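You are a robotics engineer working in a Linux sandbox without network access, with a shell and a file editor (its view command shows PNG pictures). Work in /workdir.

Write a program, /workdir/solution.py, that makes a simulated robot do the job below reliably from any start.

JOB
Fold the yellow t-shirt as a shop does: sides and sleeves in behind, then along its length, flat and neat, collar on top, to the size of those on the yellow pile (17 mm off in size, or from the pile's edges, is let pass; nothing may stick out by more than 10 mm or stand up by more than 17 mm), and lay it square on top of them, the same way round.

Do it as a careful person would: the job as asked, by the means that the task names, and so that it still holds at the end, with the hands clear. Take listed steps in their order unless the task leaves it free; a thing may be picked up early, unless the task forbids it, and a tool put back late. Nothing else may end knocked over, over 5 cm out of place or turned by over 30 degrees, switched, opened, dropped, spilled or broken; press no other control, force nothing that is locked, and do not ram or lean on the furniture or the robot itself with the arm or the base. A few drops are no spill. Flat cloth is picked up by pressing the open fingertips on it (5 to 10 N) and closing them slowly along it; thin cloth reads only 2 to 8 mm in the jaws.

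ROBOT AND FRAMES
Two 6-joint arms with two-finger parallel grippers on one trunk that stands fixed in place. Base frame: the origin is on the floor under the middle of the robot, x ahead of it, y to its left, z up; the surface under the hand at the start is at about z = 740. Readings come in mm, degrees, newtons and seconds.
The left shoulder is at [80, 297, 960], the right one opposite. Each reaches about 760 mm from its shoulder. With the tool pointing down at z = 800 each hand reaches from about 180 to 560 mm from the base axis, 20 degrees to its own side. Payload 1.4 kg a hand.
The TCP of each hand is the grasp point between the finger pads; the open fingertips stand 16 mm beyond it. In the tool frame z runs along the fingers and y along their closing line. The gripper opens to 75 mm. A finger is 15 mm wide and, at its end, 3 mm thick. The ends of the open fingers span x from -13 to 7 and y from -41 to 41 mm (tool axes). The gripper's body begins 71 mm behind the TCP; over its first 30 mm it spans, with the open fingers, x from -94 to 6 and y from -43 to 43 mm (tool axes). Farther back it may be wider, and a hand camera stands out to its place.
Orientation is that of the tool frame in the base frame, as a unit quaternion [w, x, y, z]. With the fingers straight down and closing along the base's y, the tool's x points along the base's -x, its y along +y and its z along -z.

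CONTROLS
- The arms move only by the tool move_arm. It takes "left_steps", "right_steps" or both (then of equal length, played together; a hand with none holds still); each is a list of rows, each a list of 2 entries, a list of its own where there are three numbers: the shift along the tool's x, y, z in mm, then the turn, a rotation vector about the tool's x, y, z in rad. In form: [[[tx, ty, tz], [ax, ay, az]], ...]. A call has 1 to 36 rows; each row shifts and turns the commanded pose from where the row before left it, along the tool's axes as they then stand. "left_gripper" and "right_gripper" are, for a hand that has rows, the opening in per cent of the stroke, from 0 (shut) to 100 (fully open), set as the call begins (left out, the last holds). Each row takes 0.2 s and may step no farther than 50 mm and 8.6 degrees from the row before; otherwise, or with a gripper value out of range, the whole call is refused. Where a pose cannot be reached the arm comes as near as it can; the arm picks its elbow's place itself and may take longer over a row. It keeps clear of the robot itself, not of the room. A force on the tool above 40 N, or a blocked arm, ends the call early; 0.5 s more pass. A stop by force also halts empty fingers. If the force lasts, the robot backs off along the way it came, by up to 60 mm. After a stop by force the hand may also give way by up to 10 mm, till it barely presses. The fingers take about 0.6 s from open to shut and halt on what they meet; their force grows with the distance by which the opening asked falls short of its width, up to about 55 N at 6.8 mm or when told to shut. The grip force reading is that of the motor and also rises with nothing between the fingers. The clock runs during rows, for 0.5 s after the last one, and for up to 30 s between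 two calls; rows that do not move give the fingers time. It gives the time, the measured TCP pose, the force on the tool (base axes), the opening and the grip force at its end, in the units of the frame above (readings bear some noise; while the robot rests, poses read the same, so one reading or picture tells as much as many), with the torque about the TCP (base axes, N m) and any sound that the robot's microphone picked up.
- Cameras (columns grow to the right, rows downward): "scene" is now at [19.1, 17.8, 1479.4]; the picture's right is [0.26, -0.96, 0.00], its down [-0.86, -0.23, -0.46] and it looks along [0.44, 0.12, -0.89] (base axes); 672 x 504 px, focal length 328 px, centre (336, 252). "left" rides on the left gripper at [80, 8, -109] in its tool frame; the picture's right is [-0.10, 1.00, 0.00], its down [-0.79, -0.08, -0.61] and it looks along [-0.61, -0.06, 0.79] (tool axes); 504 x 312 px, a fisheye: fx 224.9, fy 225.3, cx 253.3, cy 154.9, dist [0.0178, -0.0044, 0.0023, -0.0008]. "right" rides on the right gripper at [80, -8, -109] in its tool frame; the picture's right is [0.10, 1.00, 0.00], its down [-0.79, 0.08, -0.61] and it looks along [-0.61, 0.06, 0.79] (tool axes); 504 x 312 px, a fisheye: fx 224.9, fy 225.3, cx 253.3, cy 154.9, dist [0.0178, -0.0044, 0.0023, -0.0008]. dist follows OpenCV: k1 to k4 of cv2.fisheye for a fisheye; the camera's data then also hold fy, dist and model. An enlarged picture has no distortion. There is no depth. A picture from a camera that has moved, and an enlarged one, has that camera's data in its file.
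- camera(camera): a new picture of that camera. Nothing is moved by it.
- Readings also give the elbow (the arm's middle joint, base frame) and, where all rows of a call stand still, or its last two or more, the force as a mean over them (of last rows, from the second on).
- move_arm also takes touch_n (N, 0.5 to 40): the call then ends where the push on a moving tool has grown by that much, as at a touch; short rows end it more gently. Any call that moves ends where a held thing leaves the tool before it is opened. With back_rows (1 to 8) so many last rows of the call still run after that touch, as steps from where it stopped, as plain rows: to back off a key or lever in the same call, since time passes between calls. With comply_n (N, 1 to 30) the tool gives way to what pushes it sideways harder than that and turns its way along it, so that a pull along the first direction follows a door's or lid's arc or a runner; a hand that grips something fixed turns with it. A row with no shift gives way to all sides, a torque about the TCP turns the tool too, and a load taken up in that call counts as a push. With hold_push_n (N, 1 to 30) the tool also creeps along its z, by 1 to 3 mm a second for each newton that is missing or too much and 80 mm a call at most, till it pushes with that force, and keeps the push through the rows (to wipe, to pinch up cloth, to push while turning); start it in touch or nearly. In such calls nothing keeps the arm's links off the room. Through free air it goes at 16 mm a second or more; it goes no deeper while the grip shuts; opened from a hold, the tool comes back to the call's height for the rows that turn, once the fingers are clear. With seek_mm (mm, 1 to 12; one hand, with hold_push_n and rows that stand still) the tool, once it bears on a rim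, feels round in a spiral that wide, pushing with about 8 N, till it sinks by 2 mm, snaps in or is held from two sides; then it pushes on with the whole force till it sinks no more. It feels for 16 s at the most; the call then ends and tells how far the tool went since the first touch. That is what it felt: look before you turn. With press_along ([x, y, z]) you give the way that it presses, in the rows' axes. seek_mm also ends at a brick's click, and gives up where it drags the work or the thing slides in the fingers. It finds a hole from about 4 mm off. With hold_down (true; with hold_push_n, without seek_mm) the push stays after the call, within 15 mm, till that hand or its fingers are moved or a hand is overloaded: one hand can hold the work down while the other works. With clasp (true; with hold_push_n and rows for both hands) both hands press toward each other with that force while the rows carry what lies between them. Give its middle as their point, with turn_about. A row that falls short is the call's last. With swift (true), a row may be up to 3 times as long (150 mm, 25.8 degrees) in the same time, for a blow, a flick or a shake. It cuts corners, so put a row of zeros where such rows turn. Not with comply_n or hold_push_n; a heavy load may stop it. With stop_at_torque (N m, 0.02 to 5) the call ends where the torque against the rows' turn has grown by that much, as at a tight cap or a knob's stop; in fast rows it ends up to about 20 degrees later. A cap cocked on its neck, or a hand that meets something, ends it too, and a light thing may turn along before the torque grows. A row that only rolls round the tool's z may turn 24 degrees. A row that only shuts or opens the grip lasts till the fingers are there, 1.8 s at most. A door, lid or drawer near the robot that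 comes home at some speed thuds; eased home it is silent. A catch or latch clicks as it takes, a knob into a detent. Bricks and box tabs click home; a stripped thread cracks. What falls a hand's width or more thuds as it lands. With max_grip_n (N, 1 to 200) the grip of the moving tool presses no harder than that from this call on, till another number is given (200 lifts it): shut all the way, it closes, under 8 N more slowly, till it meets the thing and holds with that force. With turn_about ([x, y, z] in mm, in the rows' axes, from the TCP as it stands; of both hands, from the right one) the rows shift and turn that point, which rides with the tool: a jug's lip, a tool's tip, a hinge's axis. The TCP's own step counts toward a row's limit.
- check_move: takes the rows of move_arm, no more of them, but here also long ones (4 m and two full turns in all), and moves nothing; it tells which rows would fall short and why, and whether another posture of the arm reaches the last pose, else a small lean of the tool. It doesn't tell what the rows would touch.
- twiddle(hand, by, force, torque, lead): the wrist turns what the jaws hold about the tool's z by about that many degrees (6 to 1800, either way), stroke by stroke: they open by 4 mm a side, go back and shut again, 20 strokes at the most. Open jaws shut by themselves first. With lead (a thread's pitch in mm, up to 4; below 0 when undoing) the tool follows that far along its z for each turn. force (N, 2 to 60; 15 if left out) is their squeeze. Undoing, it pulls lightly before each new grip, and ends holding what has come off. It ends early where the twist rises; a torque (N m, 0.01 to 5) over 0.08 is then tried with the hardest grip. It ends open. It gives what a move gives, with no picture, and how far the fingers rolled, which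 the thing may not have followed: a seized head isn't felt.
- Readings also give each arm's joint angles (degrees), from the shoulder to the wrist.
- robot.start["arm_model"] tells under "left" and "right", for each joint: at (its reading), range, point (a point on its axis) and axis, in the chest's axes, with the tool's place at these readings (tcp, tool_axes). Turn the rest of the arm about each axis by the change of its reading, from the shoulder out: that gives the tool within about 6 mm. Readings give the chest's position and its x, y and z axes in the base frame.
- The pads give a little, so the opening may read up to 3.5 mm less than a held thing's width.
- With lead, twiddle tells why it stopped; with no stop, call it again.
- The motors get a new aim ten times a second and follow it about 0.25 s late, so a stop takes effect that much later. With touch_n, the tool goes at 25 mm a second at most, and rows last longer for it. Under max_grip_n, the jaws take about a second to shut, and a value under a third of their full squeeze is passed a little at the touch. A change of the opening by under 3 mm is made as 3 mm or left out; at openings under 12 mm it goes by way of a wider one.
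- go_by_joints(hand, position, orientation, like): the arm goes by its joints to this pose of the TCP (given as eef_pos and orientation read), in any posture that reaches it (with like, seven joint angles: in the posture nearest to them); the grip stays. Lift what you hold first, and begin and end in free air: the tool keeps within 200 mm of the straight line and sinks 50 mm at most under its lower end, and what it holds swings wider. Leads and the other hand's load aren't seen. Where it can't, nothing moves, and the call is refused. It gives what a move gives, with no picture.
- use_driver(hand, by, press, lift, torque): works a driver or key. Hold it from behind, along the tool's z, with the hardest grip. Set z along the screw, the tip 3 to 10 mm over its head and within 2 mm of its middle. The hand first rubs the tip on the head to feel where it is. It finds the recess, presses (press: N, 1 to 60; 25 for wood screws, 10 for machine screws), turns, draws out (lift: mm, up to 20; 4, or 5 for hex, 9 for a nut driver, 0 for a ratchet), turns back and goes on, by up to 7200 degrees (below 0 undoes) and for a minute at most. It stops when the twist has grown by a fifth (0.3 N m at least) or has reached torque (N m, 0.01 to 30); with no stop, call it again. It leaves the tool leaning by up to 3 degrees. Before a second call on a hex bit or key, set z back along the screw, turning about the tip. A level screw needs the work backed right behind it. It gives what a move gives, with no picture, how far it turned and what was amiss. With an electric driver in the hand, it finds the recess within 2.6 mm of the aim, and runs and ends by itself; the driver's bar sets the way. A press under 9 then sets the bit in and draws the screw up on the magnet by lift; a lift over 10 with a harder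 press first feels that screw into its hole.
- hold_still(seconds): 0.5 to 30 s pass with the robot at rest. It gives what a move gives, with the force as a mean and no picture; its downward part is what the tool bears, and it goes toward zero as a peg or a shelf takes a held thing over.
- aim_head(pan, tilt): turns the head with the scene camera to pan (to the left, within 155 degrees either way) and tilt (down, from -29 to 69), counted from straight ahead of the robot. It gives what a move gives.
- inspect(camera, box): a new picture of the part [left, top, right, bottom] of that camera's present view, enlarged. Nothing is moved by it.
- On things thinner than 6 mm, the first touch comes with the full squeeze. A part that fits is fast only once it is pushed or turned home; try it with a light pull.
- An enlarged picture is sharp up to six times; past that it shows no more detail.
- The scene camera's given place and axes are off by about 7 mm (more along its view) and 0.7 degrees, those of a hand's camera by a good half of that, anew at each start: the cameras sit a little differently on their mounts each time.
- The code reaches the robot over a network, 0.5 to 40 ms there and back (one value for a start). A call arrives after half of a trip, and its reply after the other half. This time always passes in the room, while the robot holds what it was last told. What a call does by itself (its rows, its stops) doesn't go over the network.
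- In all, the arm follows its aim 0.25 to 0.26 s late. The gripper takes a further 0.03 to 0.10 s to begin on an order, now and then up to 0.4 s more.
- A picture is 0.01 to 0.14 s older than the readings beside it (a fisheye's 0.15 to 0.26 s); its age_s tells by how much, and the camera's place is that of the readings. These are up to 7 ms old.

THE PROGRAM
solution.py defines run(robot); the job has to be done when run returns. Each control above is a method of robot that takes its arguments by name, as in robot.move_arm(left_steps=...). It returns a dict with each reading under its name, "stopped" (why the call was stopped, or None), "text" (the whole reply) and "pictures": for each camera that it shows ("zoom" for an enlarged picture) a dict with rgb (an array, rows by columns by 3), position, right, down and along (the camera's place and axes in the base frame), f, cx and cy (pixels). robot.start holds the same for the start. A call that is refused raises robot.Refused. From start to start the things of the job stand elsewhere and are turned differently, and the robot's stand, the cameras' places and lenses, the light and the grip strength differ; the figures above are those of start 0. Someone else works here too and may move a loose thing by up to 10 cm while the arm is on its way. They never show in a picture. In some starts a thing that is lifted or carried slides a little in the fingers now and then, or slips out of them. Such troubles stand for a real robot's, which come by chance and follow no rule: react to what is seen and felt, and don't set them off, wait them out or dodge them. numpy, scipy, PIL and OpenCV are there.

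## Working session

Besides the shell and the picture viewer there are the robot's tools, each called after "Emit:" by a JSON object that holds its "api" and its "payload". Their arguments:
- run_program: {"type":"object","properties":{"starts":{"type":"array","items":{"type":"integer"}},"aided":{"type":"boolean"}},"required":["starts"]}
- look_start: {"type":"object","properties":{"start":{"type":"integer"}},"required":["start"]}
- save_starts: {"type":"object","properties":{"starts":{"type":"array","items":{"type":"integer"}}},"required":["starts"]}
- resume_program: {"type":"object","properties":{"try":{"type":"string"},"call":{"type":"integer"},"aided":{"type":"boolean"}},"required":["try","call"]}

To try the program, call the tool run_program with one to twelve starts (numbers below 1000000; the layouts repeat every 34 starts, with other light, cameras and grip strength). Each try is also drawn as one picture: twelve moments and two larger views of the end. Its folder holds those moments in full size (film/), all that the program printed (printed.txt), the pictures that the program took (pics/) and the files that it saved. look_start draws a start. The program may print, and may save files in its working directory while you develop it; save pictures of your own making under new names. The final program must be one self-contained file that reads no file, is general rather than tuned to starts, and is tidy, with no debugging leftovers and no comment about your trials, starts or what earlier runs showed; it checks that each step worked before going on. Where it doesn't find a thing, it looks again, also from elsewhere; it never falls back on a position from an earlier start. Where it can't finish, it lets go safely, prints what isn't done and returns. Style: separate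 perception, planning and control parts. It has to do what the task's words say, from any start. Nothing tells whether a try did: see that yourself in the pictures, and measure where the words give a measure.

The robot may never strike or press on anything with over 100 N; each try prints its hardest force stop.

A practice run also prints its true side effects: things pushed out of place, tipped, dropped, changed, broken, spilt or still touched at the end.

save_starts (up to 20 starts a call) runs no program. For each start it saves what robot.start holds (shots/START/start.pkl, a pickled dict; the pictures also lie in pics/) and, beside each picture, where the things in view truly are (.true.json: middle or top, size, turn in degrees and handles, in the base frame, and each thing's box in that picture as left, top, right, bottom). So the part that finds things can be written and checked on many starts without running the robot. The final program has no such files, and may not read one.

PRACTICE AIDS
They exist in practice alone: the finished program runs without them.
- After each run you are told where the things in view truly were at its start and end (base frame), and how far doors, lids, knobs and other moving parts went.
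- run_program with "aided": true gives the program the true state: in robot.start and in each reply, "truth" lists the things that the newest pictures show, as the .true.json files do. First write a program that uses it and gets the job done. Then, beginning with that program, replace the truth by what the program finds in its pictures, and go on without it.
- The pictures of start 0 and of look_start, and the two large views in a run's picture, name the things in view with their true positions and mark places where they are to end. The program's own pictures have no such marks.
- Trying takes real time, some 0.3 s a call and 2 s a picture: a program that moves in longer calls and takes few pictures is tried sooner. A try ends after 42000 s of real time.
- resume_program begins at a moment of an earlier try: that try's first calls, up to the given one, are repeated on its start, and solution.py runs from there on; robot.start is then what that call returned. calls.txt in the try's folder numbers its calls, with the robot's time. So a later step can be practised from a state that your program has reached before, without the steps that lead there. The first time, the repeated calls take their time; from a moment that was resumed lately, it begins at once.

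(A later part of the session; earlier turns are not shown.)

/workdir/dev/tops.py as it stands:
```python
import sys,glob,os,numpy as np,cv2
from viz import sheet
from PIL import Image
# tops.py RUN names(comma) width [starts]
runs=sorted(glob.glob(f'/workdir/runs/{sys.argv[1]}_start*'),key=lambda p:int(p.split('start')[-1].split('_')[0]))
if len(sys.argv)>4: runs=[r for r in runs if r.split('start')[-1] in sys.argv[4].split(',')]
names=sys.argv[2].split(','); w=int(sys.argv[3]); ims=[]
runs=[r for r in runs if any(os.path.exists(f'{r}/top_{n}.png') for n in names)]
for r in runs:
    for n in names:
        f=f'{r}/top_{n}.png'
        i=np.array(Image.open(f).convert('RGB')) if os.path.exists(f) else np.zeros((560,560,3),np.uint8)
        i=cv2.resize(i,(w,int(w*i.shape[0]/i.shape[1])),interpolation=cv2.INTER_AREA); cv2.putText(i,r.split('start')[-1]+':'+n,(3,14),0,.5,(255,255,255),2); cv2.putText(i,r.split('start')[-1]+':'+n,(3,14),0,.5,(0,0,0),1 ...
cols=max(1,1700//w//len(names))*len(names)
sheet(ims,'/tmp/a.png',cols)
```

```bash
cd /workdir/runs; for d in $(ls -d 030_start* | sort -t t -k3 -n); do echo "== $d"; grep -E "landed|MISSED|^open|^folded on|^folded:" $d/log.txt | sed -E 's/array//g; s/ +/ /g; s/, /,/g; s/\(\(\[/[/g; s/'"'"'//g' | awk '/^folded:/{exit} {print}' | cut -c1-130; done
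```

```text
== 030_start1040
open: shift [-0. 5.5] -1.4 share 1.00 strain 0.2 at [514. 41.9] 14.6
 landed {left: [ 3.7,-0.7,1.6]),2.7,10.3),right: [ 1.6,4.1,-0.6]),2.1,11.7)}
open: shift [10.6 23.3] -2.2 share 0.96 strain 1.3 at [506. 156.2] -86.2
 landed {left: [-6.7,-3.4,-2.5]),3.0,11.4),right: [ 1.7,0.9,-3.4]),3.0,8.5)}
folded on one side: shift [ -5.7 -11.8] 2.0 share 1.00 strain 0.5 at [531.2 77. ] -133.0
 landed {left: [ 7.8,0.7,-4.1]),3.0,10.1),right: [ 4.7,-2. ,-3.8]),2.4,8.8)}
folded on both sides: at [663.1 243.7] -132.1 shift [ 2.6 -18.8] 2.0 left [96. 95. 96. 96. 96. 95. 93. 89. 87.] right [-97. -98. -
 landed {left: [11.2,5.6,-6.3]),2.7,11.3),right: [13.3,0.8,-1.9]),3.6,7.6)}
== 030_start1078
open: shift [-4.3 2.4] 0.3 share 1.00 strain 0.1 at [515.3 123.2] 8.3
 landed {left: [-2.8,-1. ,0.7]),2.8,6.5),right: [-2.1,6.6,2.9]),1.8,1.8)}
open: shift [14.7 -4.9] 0.3 share 0.99 strain 1.2 at [487.7 150. ] -83.7
 landed {left: [-11.1,-0.4,-1. ]),2.8,12.8),right: [ 2.4,0.3,-2.6]),3.2,8.6)}
folded on one side: shift [ 0.1 -10.5] 0.8 share 0.99 strain 0.6 at [524.6 75.3] -134.2
 landed {left: [ 1.8,-3.3,-4.1]),2.4,9.8),right: [ 1.1,-3.2,-1.9]),2.2,10.1)}
folded on both sides: at [663. 239.] -133.1 shift [ 2.9 -11.3] 0.6 left [84. 87. 90. 92. 93. 94. 93. 90. 90.] right [-90. -90. -91
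 landed {left: [ 9.6,7.3,-5.8]),2.2,10.4),right: [ 8.6,2.4,-5. ]),4.0,11.2)}
== 030_start1118
open: shift [-0.2 -3.8] 0.8 share 1.00 strain 0.2 at [501.9 125.8] 4.8
 landed {left: [ 2.3,-1.1,-1.6]),3.1,13.5),right: [ 6.4,6.5,-2.4]),2.4,7.6)}
open: shift [17.5 4.2] 2.0 share 0.98 strain 1.5 at [503.6 149. ] -82.0
 landed {left: [-8.1,-2.8,-2.7]),3.5,11.5),right: [ 4.3,1.5,-2.9]),2.8,10.7)}
folded on one side: shift [-6.3 -5.1] 0.8 share 1.00 strain 0.6 at [533. 76.] -134.2
 landed {left: [ 6.1,1. ,-6.1]),2.8,9.1),right: [ 8.2,9.6,-5.2]),2.4,7.5)}
folded on both sides: at [672. 238.9] -133.7 shift [ 0.2 -14.7] 2.1 left [89. 90. 91. 91. 92. 91. 90. 88. 87.] right [-95. -95. -9
 landed {left: [ 8.8,8. ,-6.1]),2.4,11.4),right: [10.8,8.1,-0.9]),4.5,7.3)}
== 030_start1154
open: shift [-5.6 1.5] 0.3 share 1.00 strain 0.2 at [496.2 59.8] 20.3
 landed {left: [ 3.3,-2.3,1.1]),3.8,10.7),right: [ 3.1,5. ,-2.3]),3.0,10.7)}
open: shift [16.8 3.4] -2.3 share 0.99 strain 1.0 at [486.6 147.9] -86.3
 landed {left: [-4. ,-1. ,0.6]),3.0,10.5),right: [0.1,0.5,0.9]),3.4,8.1)}
folded on one side: shift [-16.6 2.1] -0.4 share 0.99 strain 0.8 at [542.2 81.3] -135.4
 landed {left: [11. ,-4.4,1.6]),3.4,7.6),right: [ 4. ,-3.4,-1.7]),2.3,10.5)}
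folded on both sides: at [670.3 257.8] -133.4 shift [ -0.4 -24.9] 3.0 left [74. 78. 81. 86. 90. 90. 89. 88. 91.] right [-90. -81. 
 landed {left: [13. ,11.7,-2.8]),3.8,13.0),right: [ 8.9,4. ,-0. ]),5.3,10.6)}
== 030_start1170
open: shift [1.6 1.7] -0.4 share 1.00 strain 0.2 at [473.7 7.8] -12.4
 landed {left: [-1.8,0.4,1.2]),3.4,10.0),right: [-5.8,-1.8,0.4]),2.9,10.2)}
open: shift [13.3 7.8] -1.5 share 1.00 strain 0.7 at [477.2 152.1] -85.5
 landed {left: [-5.1,-2.1,0.8]),2.2,11.8),right: [ 3.2,1.3,-0.6]),3.2,8.1)}
folded on one side: shift [ 18.2 -22.1] 4.4 share 0.82 strain 0.9 at [513.6 61.6] -130.6
 landed {left: [-1.6,5.6,-3.5]),2.2,9.0),right: [ 6.3,-4.8,-2.9]),2.4,9.7)}
folded on both sides: at [643.2 231.6] -131.3 shift [ -1.6 -22.1] 2.6 left [88. 92. 95. 95. 95. 95. 95. 96. 94.] right [-91. -96. 
 landed {left: [18.3,5.9,-1.3]),3.6,8.4),right: [ 9.9,4.6,-3.1]),4.1,12.7)}
== 030_start1200
open: shift [3.3 1.9] 0.3 share 1.00 strain 0.2 at [427.5 64.1] -3.7
 landed {left: [1.6,1.1,4.9]),2.0,6.0),right: [-10.1,-0.7,-3.9]),3.1,10.7)}
open: shift [17.2 -6.5] 1.8 share 0.77 strain 1.2 at [472. 148.] -82.2
 landed {left: [-3.9,-2.8,-2.4]),0.0,7.8),right: [ 2. ,0.7,-3.8]),3.1,8.5)}
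 MISSED [left]
 landed {left: [ 2.9,-0.6,-1.8]),2.0,9.7)}
folded on one side: shift [ 5. -22.8] 4.9 share 0.82 strain 1.2 at [524.1 70.1] -130.1
 landed {left: [-1.1,0.1,-7.7]),2.3,8.3),right: [ 5.2,-3.8,-4.1]),2.3,8.3)}
folded on both sides: at [632.1 253.6] -127.0 shift [ 4.3 -35.1] 4.7 left [ 98. 100. 100. 102. 101. 102. 99. 98. 94.] right [ -60.
 landed {left: [10.8,1.3,1.1]),2.7,8.4),right: [11.3,2.1,-7.2]),3.5,13.1)}
== 030_start1231
open: shift [ 0.2 -5.5] 0.8 share 1.00 strain 0.2 at [418.3 -7.7] 4.8
 landed {left: [ 1.7,-6.4,-3.2]),1.7,9.7),right: [-9.1,-1.2,-2.9]),2.9,8.9)}
open: shift [ 24.7 -12.6] 4.0 share 0.95 strain 1.7 at [475. 141.3] -80.0
 landed {left: [ 2.2,-1.4,-5.6]),2.9,8.9),right: [ 1.6,-1.9,-1.9]),3.0,8.8)}
folded on one side: shift [-9.3 -9. ] 1.0 share 1.00 strain 0.6 at [532.8 80.4] -134.0
 landed {left: [ 2.3,1.2,-8.7]),2.3,7.4),right: [ 1.8,-2.3,-3. ]),2.3,8.8)}
folded on both sides: at [655.2 259. ] -131.2 shift [ 1.7 -30.5] 3.5 left [88. 90. 94. 94. 93. 93. 91. 89. 90.] right [-94. -94. -
 landed {left: [ 5.6,6.6,-5.6]),2.5,10.8),right: [ 8.4,5.8,-3.9]),4.4,6.5)}
== 030_start1258
open: shift [0.2 4.4] -1.2 share 1.00 strain 0.2 at [472.2 163.4] -5.2
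 landed {left: [-4.5,-0.5,-0.3]),3.4,12.1),right: [ 0.9,0.7,-1.7]),2.3,10.3)}
open: shift [8.6 0.7] -0.3 share 0.99 strain 1.1 at [472.7 156.4] -84.3
 landed {left: [-10.8,-2.3,-1.8]),3.1,11.2),right: [ 2.1,0.4,-2.4]),3.4,10.6)}
folded on one side: shift [ 9.2 -9.6] 1.2 share 1.00 strain 0.7 at [519.9 67.2] -133.8
 landed {left: [ 3.4,0.8,-6.5]),2.6,10.3),right: [ 6.2,-4.4,-2.9]),2.6,10.0)}
folded on both sides: at [661.5 232.9] -134.2 shift [ -3.9 -12. ] 1.2 left [93. 93. 95. 92. 90. 87. 89. 89. 86.] right [-96. -93. 
 landed {left: [12.9,10.1,-7.3]),1.8,12.8),right: [10.5,4.5,-2.9]),3.9,9.4)}
== 030_start1309
open: shift [-4.3 -1.2] 0.1 share 1.00 strain 0.2 at [473.8 -69.3] -15.9
 landed {left: [-3.2,0.6,0.4]),3.5,10.5),right: [-5.7,-4.3,1.8]),3.0,9.4)}
open: shift [25.4 16.2] -3.8 share 0.99 strain 0.7 at [478.3 140.5] -87.8
 landed {left: [-3.8,-3.7,-1.8]),3.5,14.0),right: [ 2.3,2.6,-3.4]),3.2,9.6)}
folded on one side: shift [-13.5 -3.4] 0.9 share 0.99 strain 0.8 at [539.6 79.5] -134.1
 landed {left: [ 3.4,-1.1,-3.8]),2.4,8.3),right: [ 9.1,-0.5,-4.2]),2.4,10.1)}
folded on both sides: at [680.6 242.9] -134.5 shift [ -2.2 -11.1] 1.5 left [90. 89. 92. 93. 93. 92. 90. 89. 89.] right [-94. -91. 
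 landed {left: [11.8,2.1,-3. ]),3.0,8.0),right: [14.6,8.1,-2.8]),4.6,8.3)}
== 030_start1331
open: shift [ 0.6 -4. ] 1.0 share 1.00 strain 0.3 at [442.9 -54.6] 17.0
 landed {left: [ 7.5,-2.6,-1.1]),1.8,7.9),right: [2.7,1.5,1.3]),2.4,9.7)}
open: shift [23.3 17.3] -2.6 share 1.00 strain 1.0 at [479.8 142.8] -86.6
 landed {left: [-7.8,-0. ,-3.7]),3.5,8.8),right: [ 5.9,3.4,-2.8]),2.8,11.7)}
folded on one side: shift [-9.5 -4. ] -0.2 share 1.00 strain 0.8 at [533.3 80.2] -135.2
 landed {left: [ 6.8,-3.5,-6.1]),2.4,8.6),right: [ 3.6,-5.9,-3.9]),2.4,12.3)}
folded on both sides: at [666.8 250.1] -132.4 shift [ 1.8 -21.7] 2.6 left [89. 89. 90. 89. 88. 89. 90. 89. 85.] right [-87. -88. -
 landed {left: [ 8.1,11.7,-4.4]),3.5,9.7),right: [ 7.9,-1.2,-4.9]),3.1,8.8)}
== 030_start1376
open: shift [-6. -5.] 1.6 share 1.00 strain 0.3 at [478.3 -44. ] 21.6
 landed {left: [3.3,2.7,1.5]),1.9,8.5),right: [3.9,3.5,1. ]),2.2,9.8)}
open: shift [11. 1.1] 0.2 share 1.00 strain 1.0 at [481.1 154.3] -83.8
 landed {left: [-6.1,0.3,-1.2]),3.0,9.7),right: [-3.8,-1.4,-0.3]),2.9,7.0)}
folded on one side: shift [-12.9 1.3] -0.4 share 0.99 strain 0.5 at [539. 79.2] -135.4
 landed {left: [9.5,0. ,0.4]),2.7,9.7),right: [ 3.9,-4.3,-2. ]),2.2,10.2)}
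folded on both sides: at [682.3 240.8] -135.5 shift [ -0.8 -15.9] 0.9 left [92. 91. 93. 91. 88. 88. 88. 87. 89.] right [-94. -92. 
 landed {left: [ 5. ,9. ,-2.2]),2.5,11.2),right: [ 6.6,-1. ,-4.2]),3.8,11.0)}
== 030_start1413
open: shift [ 1.3 -6.1] 2.3 share 1.00 strain 0.3 at [467.5 -26. ] -5.7
 landed {left: [ 4.1,-2.6,-0.9]),3.4,10.7),right: [-6.1,-1.3,-4. ]),2.7,9.4)}
open: shift [24.9 -5.3] -0.1 share 0.98 strain 0.6 at [466.8 139.6] -84.1
 landed {left: [-7.1,-0.1,-1.3]),2.3,11.3),right: [ 0.7,0.2,-0.5]),3.0,8.6)}
folded on one side: shift [ 12.4 -20.6] 3.0 share 0.89 strain 0.7 at [514.9 67.9] -132.0
 landed {left: [ 9.3,1.2,-3.7]),1.9,8.0),right: [ 1.9,-3.6,-3.5]),2.7,9.9)}
folded on both sides: at [647.5 234.4] -131.3 shift [ 1. -22.1] 2.7 left [ 97. 96. 98. 99. 101. 99. 96. 97. 95.] right [-96. -97. 
 landed {left: [ 7.5,2.4,-3.3]),1.9,11.5),right: [11. ,2.4,-2.9]),4.2,8.1)}
```

```bash
cd /workdir/runs; for d in 030_start1154 030_start1331 030_start1376 030_start1413 030_start1200; do echo "== $d"; sed -n '/^PILE/,$p' $d/log.txt | grep -E -A1 "^\[press|landed|MISSED|^PLAN|^NUDGE|^folded:" | grep -vE "^--|TRUTH|hard|area|new cloth" | sed -E 's/array//g; s/ +/ /g; s/, /,/g; s/\(\(\[/[/g; s/'"'"'//g' | cut -c1-120 | head -42; done
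```

```text
== 030_start1154
PLAN Slide {corner: 1,at: 106.0,cost: 6.7,miss: 1.4,slip: ([ -6.2,-7.9,-17.1,-35.4,-53.8,-57.8]),bows: ([-150.,-180.]),o
[press 2 []] t=163.2 real=2625 gap=374
 r tip=[434.6 -28.1 747.2] e=[-4.5 -4.5 1.9] h/l/t=28/9/14 F=9.7 o=54.0
 landed {right: [-9.3,6.7,-1.9]),5.7,14.9)}
folded: at [ 520.6 -168.1] 56.0 shift [ 3.9 -13.7] -1.2 left [105. 104. 103. 101. 99. 97. 100. 106. 111.] right [ -78. -
PILE [ 452.5,-304.6]),-12.8)
PLAN Tow to [ 448.3 -303.5] -13
[press 2 []] t=199.2 real=3222 gap=517
 r tip=[ 628.4 -173.4 751.2] e=[8.7 1.1 5.9] h/l/t=46/33/12 F=10.5 o=54.3
 landed {right: [0.7,9.3,4.6]),4.2,6.8)}
 MISSED [right]
[press 2 []] t=208.1 real=3450 gap=518
 r tip=[ 628.6 -176.9 753.1] e=[4.8 0.4 7.9] h/l/t=41/33/15 F=11.3 o=61.6
 landed {right: [-1. ,6.3,4.9]),4.6,6.8)}
 tow grip [ 54.7 -86.4] left 307 turn -69 clamp -17 33
NUDGE side 1 at [170. 91.1] by [-0.,38.]),17.13501906063118)
[press 2 []] t=231.7 real=4439 gap=507
 r tip=[ 545.7 -275.5 792.2] e=[1.1 0.8 6.1] h/l/t=-29/10/-4 F=8.3 o=54.0
 landed {right: [ -7.2,-16.4,4.7]),4.6,6.7)}
[laid] t=235.8 real=4722 gap=474
NUDGE side 1 at [170. 91.1] by [ 0.,20.]),7.788645027559625)
[press 2 []] t=251.5 real=5083 gap=490
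 r tip=[ 543.4 -247.8 792.2] e=[-0.7 -0.6 6.1] h/l/t=-20/10/-4 F=7.8 o=54.3
 landed {right: [ -4.8,-14.7,5.3]),4.2,5.1)}
 MISSED [right]
[press 2 []] t=259.1 real=5314 gap=487
 r tip=[ 541.6 -243.1 788.3] e=[-4.1 -0.6 2.3] h/l/t=-20/9/-7 F=11.8 o=62.3
 landed {right: [ -9.7,-18.2,3.4]),9.1,6.4)}
[laid] t=262.4 real=5444 gap=471
NUDGE side -1 at [ 50. -85.1] by [-12.9,-12.5]),0.0)
[press 7 []] t=273.7 real=5613 gap=525
 r tip=[ 391.3 -379.8 788.2] e=[ 1.1 -0.9 7.1] h/l/t=-11/10/4 F=9.0 o=54.0
 landed {right: [ 5.1,17.2,2.9]),5.3,7.9)}
[laid] t=277.0 real=5728 gap=525
== 030_start1331
PLAN Slide {corner: 1,at: 124.4,cost: 0.8,miss: -0.0,slip: ([ -0.9,-3.9,-7.7,-13.4,-19.9,-24.8]),bows: ([-60.,-70.]),ove
[press 7 []] t=169.8 real=2545 gap=362
 r tip=[457.3 -9.5 745.6] e=[ 0.7 -0.8 5.3] h/l/t=23/10/14 F=9.8 o=53.9
 landed {right: [-1.5,9.7,-2.9]),5.9,9.3)}
[laid] t=177.6 real=2895 gap=524
folded: at [ 507.2 -355. ] 13.7 shift [ 4. -3.9] 2.1 left [94. 98. 97. 95. 97. 98. 97. 97. 88.] right [ -93. -96. -98. -
PILE [ 364.7,-521.1]),-18.5)
PLAN Tow to [ 365.2 -521.2] -18
[press 2 []] t=198.7 real=3077 gap=526
 r tip=[ 580.4 -434. 744. ] e=[ 5.2 -11.3 -1.3] h/l/t=13/16/12 F=6.0 o=53.5
 landed {right: [ 3.3,-4.6,-4. ]),3.8,8.0)}
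 MISSED [right]
[press 7 []] t=207.8 real=3318 gap=526
 r tip=[ 583.6 -435.3 745.2] e=[ 7.3 -7.8 5. ] h/l/t=14/20/15 F=10.5 o=61.6
 landed {right: [ 6.2,-3.3,-4. ]),3.1,9.5)}
 MISSED [right]
 ASTRAY [(right,([-14.8,2.5,-17.5]))]
[press 2 []] t=217.5 real=3481 gap=527
 r tip=[ 577.4 -436.6 748.3] e=[-0.1 -4.3 3.1] h/l/t=14/21/19 F=14.4 o=69.6
 landed {right: [ 0.1,-1.6,-3.6]),4.5,6.6)}
 tow grip [ 49.7 -93.4] left 330 turn -32 clamp -1 21
NUDGE side -1 at [ 50. -81.1] by [ -8.8,-16.8]),3.4089742094824658)
[press 2 []] t=239.8 real=4291 gap=535
 r tip=[ 294. -575.5 790. ] e=[ 0.8 -0.1 3.9] h/l/t=-20/10/4 F=6.3 o=54.2
 landed {right: [ 7.2,17.1,4. ]),4.2,8.8)}
 MISSED [right]
[press 2 []] t=247.4 real=4697 gap=535
 r tip=[ 289.4 -578.4 787.6] e=[-2.2 1.6 1.5] h/l/t=-20/9/7 F=7.8 o=62.3
 landed {right: [ 6. ,22.1,2.8]),5.6,9.1)}
[laid] t=250.8 real=4868 gap=536
== 030_start1376
PLAN Slide {corner: 1,at: 105.0,cost: 0.5,miss: -0.0,slip: ([ -0.9,-3.9,-7.7,-13.4,-19.9,-24.8]),bows: ([-60.,-70.]),ove
[press 7 []] t=163.9 real=2270 gap=373
 r tip=[440.7 -20.8 742. ] e=[-0.2 0.2 1.7] h/l/t=23/10/14 F=8.8 o=53.7
 landed {right: [-2.6,10.3,-7.3]),5.8,12.0)}
[laid] t=170.4 real=2567 gap=518
folded: at [ 518.6 -276.8] 42.5 shift [8. 3.2] -2.1 left [91. 96. 96. 97. 98. 98. 97. 97. 97.] right [-98. -97. -96. -96
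PILE [ 485.4,-503.1]),14.6)
PLAN Tow to [ 490.9 -501.7] 15
[press 7 []] t=198.1 real=2946 gap=521
 r tip=[ 613.2 -305.6 741. ] e=[ 2.5 -2.2 0.8] h/l/t=42/27/13 F=9.1 o=54.3
 landed {right: [-4.9,3.3,-7.3]),4.3,7.6)}
 MISSED [right]
 ASTRAY [(right,([-13.3,3.1,-13.6]))]
[press 7 []] t=208.3 real=3169 gap=522
 r tip=[ 619.3 -310.4 742. ] e=[ 5.2 -3.3 1.7] h/l/t=39/29/16 F=12.0 o=62.1
 landed {right: [ 3.8,-2. ,-10. ]),0.0,4.2)}
 MISSED [right]
[press 2 []] t=216.4 real=3357 gap=522
 r tip=[ 619.3 -312.5 746.2] e=[ 1.7 -1.8 0.9] h/l/t=35/31/20 F=14.0 o=69.8
 landed {right: [ -3. ,-4.4,-11.9]),0.0,2.7)}
 MISSED [right]
folded: at [ 517.7 -278. ] 41.5 shift [-1.5 -0.2] -1.0 left [ 88. 90. 93. 94. 96. 97. 97. 98. 101.] right [-90. -90. -88
PILE [ 485.4,-503.1]),14.7)
PLAN Tow to [ 489.2 -502.2] 15
[press 7 []] t=242.3 real=3609 gap=521
 r tip=[ 603. -302.7 739.2] e=[-1. -2.5 -1. ] h/l/t=41/24/14 F=11.8 o=53.9
 landed {right: [-4.7,3.4,-4.9]),5.2,7.1)}
 tow grip [ 48.7 -68.2] left 318 turn -27 clamp -1 24
NUDGE side 1 at [50. 82.2] by [-14.4,19.2]),-2.343296573003613)
[press 2 []] t=264.5 real=4660 gap=524
 r tip=[ 421.3 -446.1 791.3] e=[-4.7 2.4 4.1] h/l/t=16/10/-8 F=8.8 o=40.0
 landed {right: [-3.6,-9.7,3.5]),4.5,10.2)}
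[laid] t=268.0 real=4902 gap=524
NUDGE side -1 at [170. -90.2] by [ 0.,-13.]),-4.153944014698482)
[press 2 []] t=278.9 real=5082 gap=529
 r tip=[ 580.1 -565.1 790.6] e=[ 2.3 -3.8 3.4] h/l/t=16/31/8 F=10.9 o=40.0
 landed {right: [-3.8,8.2,5.6]),4.3,8.0)}
 MISSED [right]
[press 2 []] t=287.1 real=5299 gap=530
 r tip=[ 577. -572.4 787.2] e=[-2.4 -6.4 -0. ] h/l/t=8/30/10 F=11.9 o=48.4
 landed {right: [-6.4,11.1,4.7]),4.5,9.1)}
[laid] t=290.4 real=5429 gap=530
== 030_start1413
PLAN Slide {corner: 1,at: 119.8,cost: 2.0,miss: 0.0,slip: ([ -5.5,-11.5,-19.5,-28.4,-35.1,-36.9]),bows: ([-105.,-90.]),o
[press 2 []] t=163.3 real=2594 gap=426
 r tip=[464. -59.3 741.8] e=[-3.7 -3. -3.5] h/l/t=25/9/14 F=9.8 o=54.0
 landed {right: [ -2.2,-5. ,-11.1]),2.3,13.2)}
 MISSED [right]
[press 2 []] t=171.3 real=2745 gap=435
 r tip=[467.5 -65.5 744.2] e=[-2.4 -4.7 -1.1] h/l/t=27/9/16 F=9.9 o=61.9
 landed {right: [ -1.2,-5.9,-11.1]),1.9,12.5)}
 MISSED [right]
[press 2 []] t=179.6 real=2889 gap=443
 r tip=[469.3 -69.4 746.9] e=[-2.8 -4. 1.6] h/l/t=26/10/19 F=11.3 o=69.9
 landed {right: [ 1.6,-10.8,-11.4]),6.5,9.0)}
folded: at [ 496.3 -335.1] 21.3 shift [-5.8 -4.5] -0.5 left [ 99. 109. 105. 113. 115. 116. 114. 112. 107.] right [ -68. 
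PILE [ 368.3,-448.8]),-28.2)
PLAN Tow to [ 362. -445.3] -28
[press 7 []] t=208.6 real=3259 gap=525
 r tip=[ 574.6 -402.7 749.5] e=[-0.9 -2.1 9.3] h/l/t=21/25/13 F=8.4 o=53.6
 landed {right: [-4.3,1.8,-1.8]),4.2,6.8)}
 MISSED [right]
 ASTRAY [(right,([13. ,-8.7,15.3]))]
[press 2 []] t=218.4 real=3406 gap=526
 r tip=[ 578.6 -413.3 750.4] e=[ 1.3 -8. 5.1] h/l/t=22/28/15 F=9.5 o=61.9
 landed {right: [-0.2,-8.2,-1.7]),3.0,5.3)}
 MISSED [right]
 ASTRAY [(right,([ 9.7,-11.2,13. ]))]
[press 2 []] t=228.4 real=3548 gap=526
 r tip=[ 572.3 -412.9 754.3] e=[-6.8 -2.9 9. ] h/l/t=18/29/21 F=14.2 o=69.2
 landed {right: [-11.2,-4.3,-3. ]),3.0,3.7)}
 MISSED [right]
folded: at [ 498.4 -346.3] 24.2 shift [ -2.2 -11.1] 2.9 left [ 98. 103. 100. 112. 114. 115. 114. 113. 100.] right [ -68.
PILE [ 368.4,-448.8]),-28.2)
PLAN Tow to [ 362.9 -445.8] -28
[press 12 []] t=255.1 real=3826 gap=526
 r tip=[ 584.4 -410.8 743.7] e=[ 4.1 -4. 8.5] h/l/t=21/28/13 F=9.0 o=53.6
 landed {right: [ 1.3,-1.4,-7.9]),3.0,6.2)}
 MISSED [right]
[press 2 []] t=263.6 real=4020 gap=526
 r tip=[ 578. -415.1 745.4] e=[-4.4 -3.7 0.2] h/l/t=21/30/17 F=10.7 o=61.6
 landed {right: [-6.6,-3.2,-8.2]),3.4,5.2)}
 MISSED [right]
[press 2 []] t=272.3 real=4281 gap=526
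 r tip=[ 588. -419.4 747.3] e=[ 3.6 -3.4 2. ] h/l/t=16/30/19 F=12.1 o=69.9
== 030_start1200
PLAN Slide {corner: 1,at: 54.2,cost: 1.3,miss: 0.6,slip: ([11.4,11.8,11.7,9.8,8.2,7.1]),bows: ([0.,0.]),over: 0.0} to [3
[press 2 []] t=176.5 real=2741 gap=314
 r tip=[330.4 -23.5 745.2] e=[-0.8 -3.3 -0.1] h/l/t=-6/10/13 F=11.6 o=53.4
 landed {right: [-1.4,-1.1,-6.2]),4.7,11.9)}
[laid] t=180.6 real=2905 gap=394
folded: at [229.9 28.4] -28.1 shift [ 4.6 108.1] -47.3 left [ 58. 68. 78. 83. 83. 98. 103. 101. 101.] right [ -49. -66. 
folded: at [231. 30.2] -28.6 shift [-44. 23.3] -7.8 left [ 56. 68. 77. 82. 80. 97. 103. 101. 102.] right [ -51. -67. -76
SEARCH folded aim -10 rough [268.2 9. ] -26 pile [ 307.9,-298.4]),29.2)
folded: at [231.7 30.2] -28.7 shift [-42.1 2.8] -2.3 left [ 56. 67. 77. 82. 82. 98. 102. 101. 101.] right [ -52. -68. -7
SEARCH folded aim -24 rough [263.8 -7.1] -21 pile [ 306.2,-298.5]),29.2)
folded: at [229.9 30. ] -28.6 shift [-44.8 22.7] -7.9 left [ 57. 67. 77. 81. 82. 98. 103. 101. 101.] right [ -52. -67. -
SEARCH folded aim -24 rough [262.2 9. ] -26 pile [ 306.2,-298.5]),29.2)
folded: at [230. 29.8] -28.6 shift [-38.1 4.4] -2.2 left [ 57. 67. 77. 82. 80. 98. 103. 101. 101.] right [ -52. -68. -76
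SEARCH folded aim 4 rough [269.8 -7.1] -21 pile [ 309.6,-298.4]),29.0)
folded: at [231.7 31.1] -28.5 shift [-49.2 22.2] -7.8 left [ 57. 67. 77. 82. 81. 96. 102. 101. 101.] right [ -49. -68. -
SEARCH folded aim 4 rough [268.2 9. ] -26 pile [ 309.6,-298.4]),29.0)
folded: at [232.5 31. ] -28.7 shift [-41.8 3.9] -2.3 left [ 57. 67. 77. 82. 81. 97. 102. 100. 102.] right [ -50. -68. -7
SEARCH folded aim -10 rough [263.8 -7.1] -21 pile [ 308.2,-298.6]),29.2)
folded: at [231. 30.3] -28.6 shift [-43.9 23.4] -7.8 left [ 58. 68. 77. 82. 82. 97. 102. 101. 102.] right [ -51. -68. -7
SEARCH folded aim -10 rough [268.2 9. ] -26 pile [ 308.2,-298.6]),29.2)
folded: at [230.7 30.5] -28.6 shift [-43.1 2.6] -2.2 left [ 56. 68. 76. 82. 80. 97. 102. 100. 102.] right [ -50. -68. -7
```

```bash
cd /workdir/runs; for d in 030_start1040 030_start1078 030_start1118 030_start1309 030_start1376 030_start1154; do echo "== $d"; sed -n '/tow grip/,/SURVEY/p' $d/log.txt | grep -E "tow grip|leg to|finish|SLAB|edges|print|SURVEY|TRUTH" | sed -E 's/array//g; s/ +/ /g; s/, /,/g; s/\(\(\[/[/g; s/'"'"'//g; s/ own .*//' | cut -c1-200 | head -30; done
```

```text
== 030_start1040
 tow grip [154.5 -74. ] left 264 turn -6 clamp -2 9
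 leg to 210 hand [-153.8 201.9] tail [-175.3 194.9] dist 221 cost 1.1 {miss: 0.9,slip: ([ 1. ,8.6,11.8,12.1,10.8,8.3]),bows: ([15.,0.]),over: 0.0}
 TRUTH top 859 centre [457,-185,776] corners [[392,-279,762],[546,-286,829],[570,-110,745],[360,-98,761]] neck [565,-216,767]
 edges [-12.6 -30.2 6.3] share 0.61
 leg to 165 hand [-126.9 168.6] tail [-122. 95.3] dist 160 cost 7.0 {miss: 4.3,slip: ([-25.5,3.2,26. ,36.9,36.5,27.9]),bows: ([82.7,9.2]),over: 0.0}
 TRUTH top 868 centre [506,-227,782] corners [[423,-316,793],[626,-296,811],[620,-156,744],[411,-141,758]] neck [614,-260,771]
 edges [ 25.1 -16.7 -9.5] share 0.57
 leg to 125 hand [-64.7 148.5] tail [-62.2 66.8] dist 158 cost 3.4 {miss: 1.0,slip: ([27.4,34.2,36. ,33. ,25.7,14.5]),bows: ([ 12.1,-16.1]),over: 0.0}
 TRUTH top 862 centre [514,-248,784] corners [[417,-326,793],[604,-358,829],[632,-182,745],[426,-152,760]] neck [624,-279,777]
 edges [17.1 -8.9 -5.7] share 0.57
 leg to 90 hand [-50.4 112.3] tail [-44.2 60.8] dist 171 cost 2.6 {miss: -2.5,slip: ([29.7,35.4,34.4,27.6,15. ,-2.1]),bows: ([ 0. ,-28.1]),over: 0.0}
 TRUTH top 858 centre [520,-269,789] corners [[414,-337,793],[603,-389,823],[642,-213,748],[441,-165,763]] neck [629,-302,787]
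 edges [17. -8.3 -1.3] share 0.57
 leg to 14 hand [-41.7 81.8] tail [-25.2 50.7] dist 177 cost 5.7 {miss: -6.5,slip: ([ 36.2,40.6,36.2,23.1,-0.1,-26.4]),bows: ([ -9.1,-42.4]),over: 0.0}
 TRUTH top 822 centre [527,-330,792] corners [[406,-383,798],[607,-463,787],[658,-282,785],[467,-215,802]] neck [639,-372,783]
 SLAB top ([525,-367,771],-17,0)
 SLAB bottom ([536,-354,750],-19,0)
 print [-6.5 -2.8] -4.9 score 0.81
 finish off [-3.5 9.2] pull 8
 TRUTH top 821 centre [532,-337,793] corners [[412,-396,797],[617,-465,777],[661,-282,782],[464,-225,803]] neck [650,-373,781]
 print [ 1.7 -7.5] 2.5 score 0.85
SURVEY [12.4,2.6]),1.2893684311088407) misfit [14.4 4.9]
== 030_start1078
 tow grip [155.8 -72.4] left 267 turn -6 clamp -2 9
 leg to 210 hand [-157.8 204. ] tail [-179.5 194.6] dist 219 cost 1.2 {miss: 0.9,slip: ([ 1.8,9.2,12.4,12.5,11.1,8.5]),bows: ([15.,0.]),over: 0.0}
 TRUTH top 868 centre [488,-260,783] corners [[414,-352,784],[567,-361,851],[608,-226,758],[409,-160,761]] neck [583,-308,777]
 edges [-11.2 -44.8 5.7] share 0.56
 leg to 165 hand [-125.7 162.3] tail [-119.7 79.3] dist 154 cost 13.5 {miss: 8.2,slip: ([-23.1,3.5,25.8,37.9,39.4,33.2]),bows: ([81.6,18.1]),over: 0.0}
 TRUTH top 875 centre [527,-303,788] corners [[440,-389,804],[614,-397,859],[648,-267,758],[448,-203,759]] neck [628,-349,784]
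 edges [ 22.9 -22.7 -6.3] share 0.37
 leg to 125 hand [-67.1 143.1] tail [-66.5 52.6] dist 156 cost 9.7 {miss: 6.9,slip: ([18.1,28.4,34.9,36.7,34.2,28. ]),bows: ([23.8,0. ]),over: 0.0}
 TRUTH top 869 centre [544,-330,789] corners [[445,-408,803],[630,-439,853],[665,-294,758],[469,-223,761]] neck [648,-374,786]
 edges [ 28.8 -13.4 -12.4] share 0.56
 leg to 90 hand [-35.1 112.5] tail [-37.5 49.1] dist 171 cost 5.0 {miss: -3.0,slip: ([41.4,42.1,39.7,34.4,26.4,15.9]),bows: ([ 0. ,-13.7]),over: 0.0}
 TRUTH top 872 centre [546,-353,796] corners [[441,-419,801],[620,-472,856],[669,-327,766],[486,-238,768]] neck [647,-406,796]
 SLAB top ([535,-419,771],-26,0)
 edges [ 16.3 -18.6 6.1] share 0.29
 leg to 14 hand [-27.9 83. ] tail [-38.1 48.1] dist 194 cost 3.3 {miss: -3.3,slip: ([34.4,37.4,36.5,31.9,23.8,12.6]),bows: ([ 0. ,-11.8]),over: 0.0}
 TRUTH top 829 centre [547,-409,794] corners [[425,-456,797],[606,-544,815],[677,-389,796],[507,-284,804]] neck [644,-473,783]
 SLAB top ([535,-428,771],-29,0)
 SLAB bottom ([544,-415,750],-28,0)
 print [ 5.7 -10.5] -0.3 score 0.72
 finish off [8.7 1.5] pull 0
 TRUTH top 824 centre [548,-408,793] corners [[425,-456,797],[603,-551,796],[680,-390,799],[506,-280,796]] neck [646,-472,783]
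 print [ 6.9 -1.3] 4.7 score 0.80
SURVEY [19. ,13.7]),0.26902834572825896) misfit [19.4 14.2]
== 030_start1118
 tow grip [148.9 -66.8] left 264 turn -1 clamp -2 8
 leg to 210 hand [-154.5 199.1] tail [-163.1 206.8] dist 213 cost 0.6 {miss: 0.5,slip: ([5.2,8.3,8.2,6.4,3.9,0.9]),bows: ([ 0.,-10.]),over: 0.0}
 TRUTH top 868 centre [425,-181,783] corners [[337,-260,781],[493,-286,845],[546,-141,747],[347,-88,746]] neck [517,-233,774]
 edges [-12.3 -44.5 10. ] share 0.63
 leg to 165 hand [-129.1 160.1] tail [-117.3 87.7] dist 146 cost 7.8 {miss: 6.0,slip: ([-28.2,1.3,24.6,35.8,35.5,26.9]),bows: ([81.6,9.1]),over: 0.0}
 TRUTH top 868 centre [466,-217,784] corners [[376,-298,794],[549,-315,846],[582,-165,747],[379,-132,747]] neck [565,-259,774]
 edges [ 16. -20.8 -4.3] share 0.76
 leg to 125 hand [-71. 143.9] tail [-71.3 57.4] dist 150 cost 8.1 {miss: 6.1,slip: ([16.8,27.1,33.4,35.1,32.5,26.3]),bows: ([24.,0.]),over: 0.0}
 TRUTH top 869 centre [478,-246,789] corners [[382,-315,795],[560,-353,844],[598,-205,747],[403,-147,767]] neck [583,-284,782]
 edges [ 21.1 -11.6 -8.4] share 0.57
 leg to 90 hand [-48.6 110.9] tail [-44.8 50.1] dist 159 cost 2.2 {miss: 0.7,slip: ([33.1,31.9,29.6,26. ,21.2,15.2]),bows: ([ 0.,-7.]),over: 0.0}
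 TRUTH top 868 centre [481,-266,795] corners [[382,-336,805],[559,-382,840],[604,-227,761],[416,-160,767]] neck [584,-300,791]
 SLAB top ([484,-345,771],-21,0)
 edges [15.6 -9.9 -9. ] share 0.59
 leg to 14 hand [-40.3 79.6] tail [-29.2 42.5] dist 167 cost 1.5 {miss: -2.1,slip: ([23.1,31.5,31.9,25.3,11.6,-7.7]),bows: ([ 0. ,-23.9]),over: 0.0}
 TRUTH top 827 centre [484,-326,795] corners [[368,-382,804],[554,-459,798],[613,-283,798],[423,-207,796]] neck [592,-370,783]
 SLAB top ([483,-348,771],-21,0)
 print [-8.3 -7.8] -7.7 score 0.86
 finish off [-5.3 4.2] pull 7
 TRUTH top 824 centre [487,-335,794] corners [[370,-391,804],[556,-468,776],[617,-290,793],[425,-215,795]] neck [597,-379,782]
 print [ -0.4 -15. ] -2.1 score 0.89
SURVEY [14.6,0.9]),-3.3511080605925088) misfit [19.6 6.9]
== 030_start1309
 tow grip [ 49.1 -79. ] left 332 turn -17 clamp -1 10
 leg to 210 hand [262.9 194.2] tail [210.8 251.2] dist 227 cost 0.9 {miss: -0.4,slip: ([-37.4,-19.9,-6.7,0.8,4.7,6.8]),bows: ([30.,20.]),over: 0.0}
 TRUTH top 862 centre [425,-324,776] corners [[299,-297,757],[390,-420,838],[553,-360,752],[475,-194,752]] neck [529,-285,742]
 edges [ 2.2 -2.3 2.4] share 0.94
 leg to 165 hand [154.7 133.2] tail [132.7 114.9] dist 189 cost 0.6 {miss: -1.0,slip: ([-9.3,-2.5,2.1,5.4,7.5,8.8]),bows: ([13.6,9. ]),over: 0.0}
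 TRUTH top 864 centre [410,-357,779] corners [[285,-327,757],[372,-456,839],[534,-401,751],[467,-230,751]] neck [514,-325,742]
 edges [2.6 0.2 1.8] share 0.92
 leg to 125 hand [120.9 109.6] tail [106.5 87.8] dist 193 cost 0.7 {miss: -0.9,slip: ([-17.2,-2. ,8.1,12.9,13.1,9.3]),bows: ([24.2,0. ]),over: 0.0}
 TRUTH top 870 centre [389,-385,787] corners [[266,-362,754],[349,-486,845],[512,-428,757],[445,-259,751]] neck [489,-355,742]
 edges [-6.6 7.1 2.8] share 0.84
 leg to 90 hand [85.6 92.5] tail [73.2 73.6] dist 196 cost 0.9 {miss: 0.9,slip: ([ 24.4,22.8,17.8,9.3,-2.3,-15.8]),bows: ([-10.6,-28.4]),over: 0.0}
 TRUTH top 869 centre [382,-413,796] corners [[259,-397,765],[358,-527,857],[505,-441,759],[427,-285,754]] neck [465,-377,742]
 edges [ -6.6 3.7 -10.3] share 0.76
 leg to 14 hand [66.8 58. ] tail [45.3 57.8] dist 201 cost 2.2 {miss: 2.8,slip: ([ 29.5,28.5,20.7,4.2,-21.9,-46.7]),bows: ([-17.8,-47.6]),over: 0.0}
 TRUTH top 828 centre [369,-481,794] corners [[242,-454,790],[330,-599,803],[514,-496,781],[415,-347,795]] neck [479,-426,773]
 print [17.8 0.1] 0.8 score 0.90
 finish off [12.8 -1.4] pull 12
 TRUTH top 819 centre [366,-491,794] corners [[237,-460,792],[335,-623,805],[512,-504,782],[413,-356,796]] neck [478,-433,780]
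 print [ -8.7 -13.5] 2.7 score 0.91
SURVEY [ 12.4,-10.5]),0.7206907693451114) misfit [13.5 11.8]
== 030_start1376
 tow grip [ 48.7 -68.2] left 318 turn -27 clamp -1 24
 leg to 210 hand [215.9 224.5] tail [143.7 292.9] dist 218 cost 1.1 {miss: 0.2,slip: ([ 17.1,7.3,-2.1,-12.5,-21.8,-27.6]),bows: ([-75.,-80.]),over: 0.0}
 TRUTH top 864 centre [565,-352,782] corners [[445,-346,779],[542,-444,843],[684,-361,748],[599,-229,743]] neck [654,-314,746]
 edges [ 3.1 -7.4 -8.1] share 0.93
 leg to 165 hand [172.8 111.3] tail [101.5 128.4] dist 174 cost 0.3 {miss: 0.8,slip: ([ -2.7,-9.1,-14.5,-18.1,-20. ,-20.4]),bows: ([-27.2,-18.1]),over: 0.0}
 TRUTH top 859 centre [552,-383,786] corners [[435,-370,790],[525,-484,836],[671,-402,743],[594,-263,742]] neck [643,-353,744]
 edges [ 1.5 0.1 -6.7] share 0.91
 leg to 125 hand [145.4 75.2] tail [85.6 96.3] dist 184 cost 0.3 {miss: -0.1,slip: ([-14.6,-17. ,-18.7,-19.6,-19.8,-19.3]),bows: ([-12.1,-8.1]),over: 0.0}
 TRUTH top 853 centre [534,-405,791] corners [[418,-381,792],[491,-508,829],[654,-428,750],[585,-286,742]] neck [622,-382,743]
 edges [ 1.3 7.9 -5.4] share 0.76
 leg to 90 hand [107.4 57.6] tail [66.5 77.1] dist 194 cost 0.5 {miss: 1.0,slip: ([ 5.5,-2.9,-11.3,-19.4,-26.7,-32.8]),bows: ([-20.9,-20.9]),over: 0.0}
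 TRUTH top 860 centre [510,-432,801] corners [[391,-408,806],[468,-535,837],[636,-443,773],[560,-315,742]] neck [599,-402,763]
 edges [-3.3 3.6 7.2] share 0.47
 leg to 14 hand [77.2 35.2] tail [42.1 55.5] dist 199 cost 2.0 {miss: 2.5,slip: ([ 26.2,10.5,-9. ,-29.5,-45.8,-55.6]),bows: ([-35. ,-29.1]),over: 0.0}
 TRUTH top 822 centre [479,-486,795] corners [[365,-446,800],[415,-585,800],[598,-546,785],[552,-362,788]] neck [585,-463,786]
 print [ 2.8 -6.3] 5.5 score 0.88
 finish off [-2.2 -7.8] pull 0
 TRUTH top 820 centre [480,-486,796] corners [[365,-445,801],[420,-596,798],[599,-545,784],[552,-362,787]] neck [585,-463,785]
 print [11.8 -6.1] 7.4 score 0.90
SURVEY [ 15.6,-12.4]),1.9065037623135197) misfit [18.4 15.8]
== 030_start1154
 tow grip [ 54.7 -86.4] left 307 turn -69 clamp -17 33
 leg to 210 hand [202.2 223.2] tail [-38.8 291.1] dist 227 cost 4.9 {miss: 0.6,slip: ([-10.3,-14. ,-23.9,-38.5,-50.4,-52.8]),bows: ([-135.,-130.]),over: 0.0}
 TRUTH top 855 centre [576,-255,782] corners [[452,-211,782],[539,-362,832],[706,-322,742],[615,-135,747]] neck [689,-240,742]
 edges [ 28.8 -39.8 -24.3] share 0.89
 leg to 165 hand [192.7 76.7] tail [ 34. 114.2] dist 183 cost 4.4 {miss: 0.5,slip: ([-30.4,-36.3,-44. ,-49.9,-52.5,-51.8]),bows: ([-54.6,-36.4]),over: 0.0}
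 TRUTH top 865 centre [552,-294,792] corners [[442,-226,791],[494,-392,842],[649,-392,741],[617,-184,755]] neck [657,-309,742]
 edges [ 28.7 -61.9 -39.3] share 0.61
 leg to 125 hand [160.8 34.5] tail [34.9 76.9] dist 191 cost 4.0 {miss: 1.0,slip: ([-44.2,-47.2,-49.7,-51.1,-51. ,-49.5]),bows: ([-24.3,-16.2]),over: 0.0}
 TRUTH top 863 centre [529,-311,797] corners [[430,-226,789],[449,-399,840],[609,-418,741],[611,-211,775]] neck [626,-337,742]
 edges [ 26.9 -50.4 -8.7] share 0.34
 leg to 90 hand [123.1 14.7] tail [30.2 53.9] dist 197 cost 3.0 {miss: 0.5,slip: ([-48.6,-47.5,-47.4,-48.4,-50.1,-52.4]),bows: ([-10.6,-14.1]),over: 0.0}
 TRUTH top 865 centre [505,-323,801] corners [[413,-398,841],[572,-436,747],[605,-240,780],[417,-225,788]] neck [597,-357,744]
 edges [-18.8 -28.4 30.4] share 0.52
 leg to 14 hand [91.8 2.7] tail [24.2 37.5] dist 204 cost 2.4 {miss: 0.0,slip: ([-44.9,-48.2,-50.8,-52.4,-53.1,-52.8]),bows: ([-9.1,-6.1]),over: 0.0}
 TRUTH top 823 centre [448,-330,793] corners [[329,-373,800],[497,-452,742],[573,-282,800],[399,-209,787]] neck [544,-403,777]
 print [ -5.3 -31. ] -8.1 score 0.64
 finish off [-10.3 -32.5] pull 0
 TRUTH top 820 centre [449,-331,793] corners [[324,-375,802],[498,-452,741],[573,-281,797],[398,-209,787]] neck [544,-403,776]
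 print [ 1.8 -36. ] -16.3 score 0.79
SURVEY [ 5.8,-23.4]),-17.227030381239388) misfit [31.4 54.4]
```

```bash
cd /workdir/dev; python3 tops.py 030 packet2,follow1,follow2,follow3,follow4,survey1,end1 240 1040,1078,1118,1309
```

```text
(no output)
```

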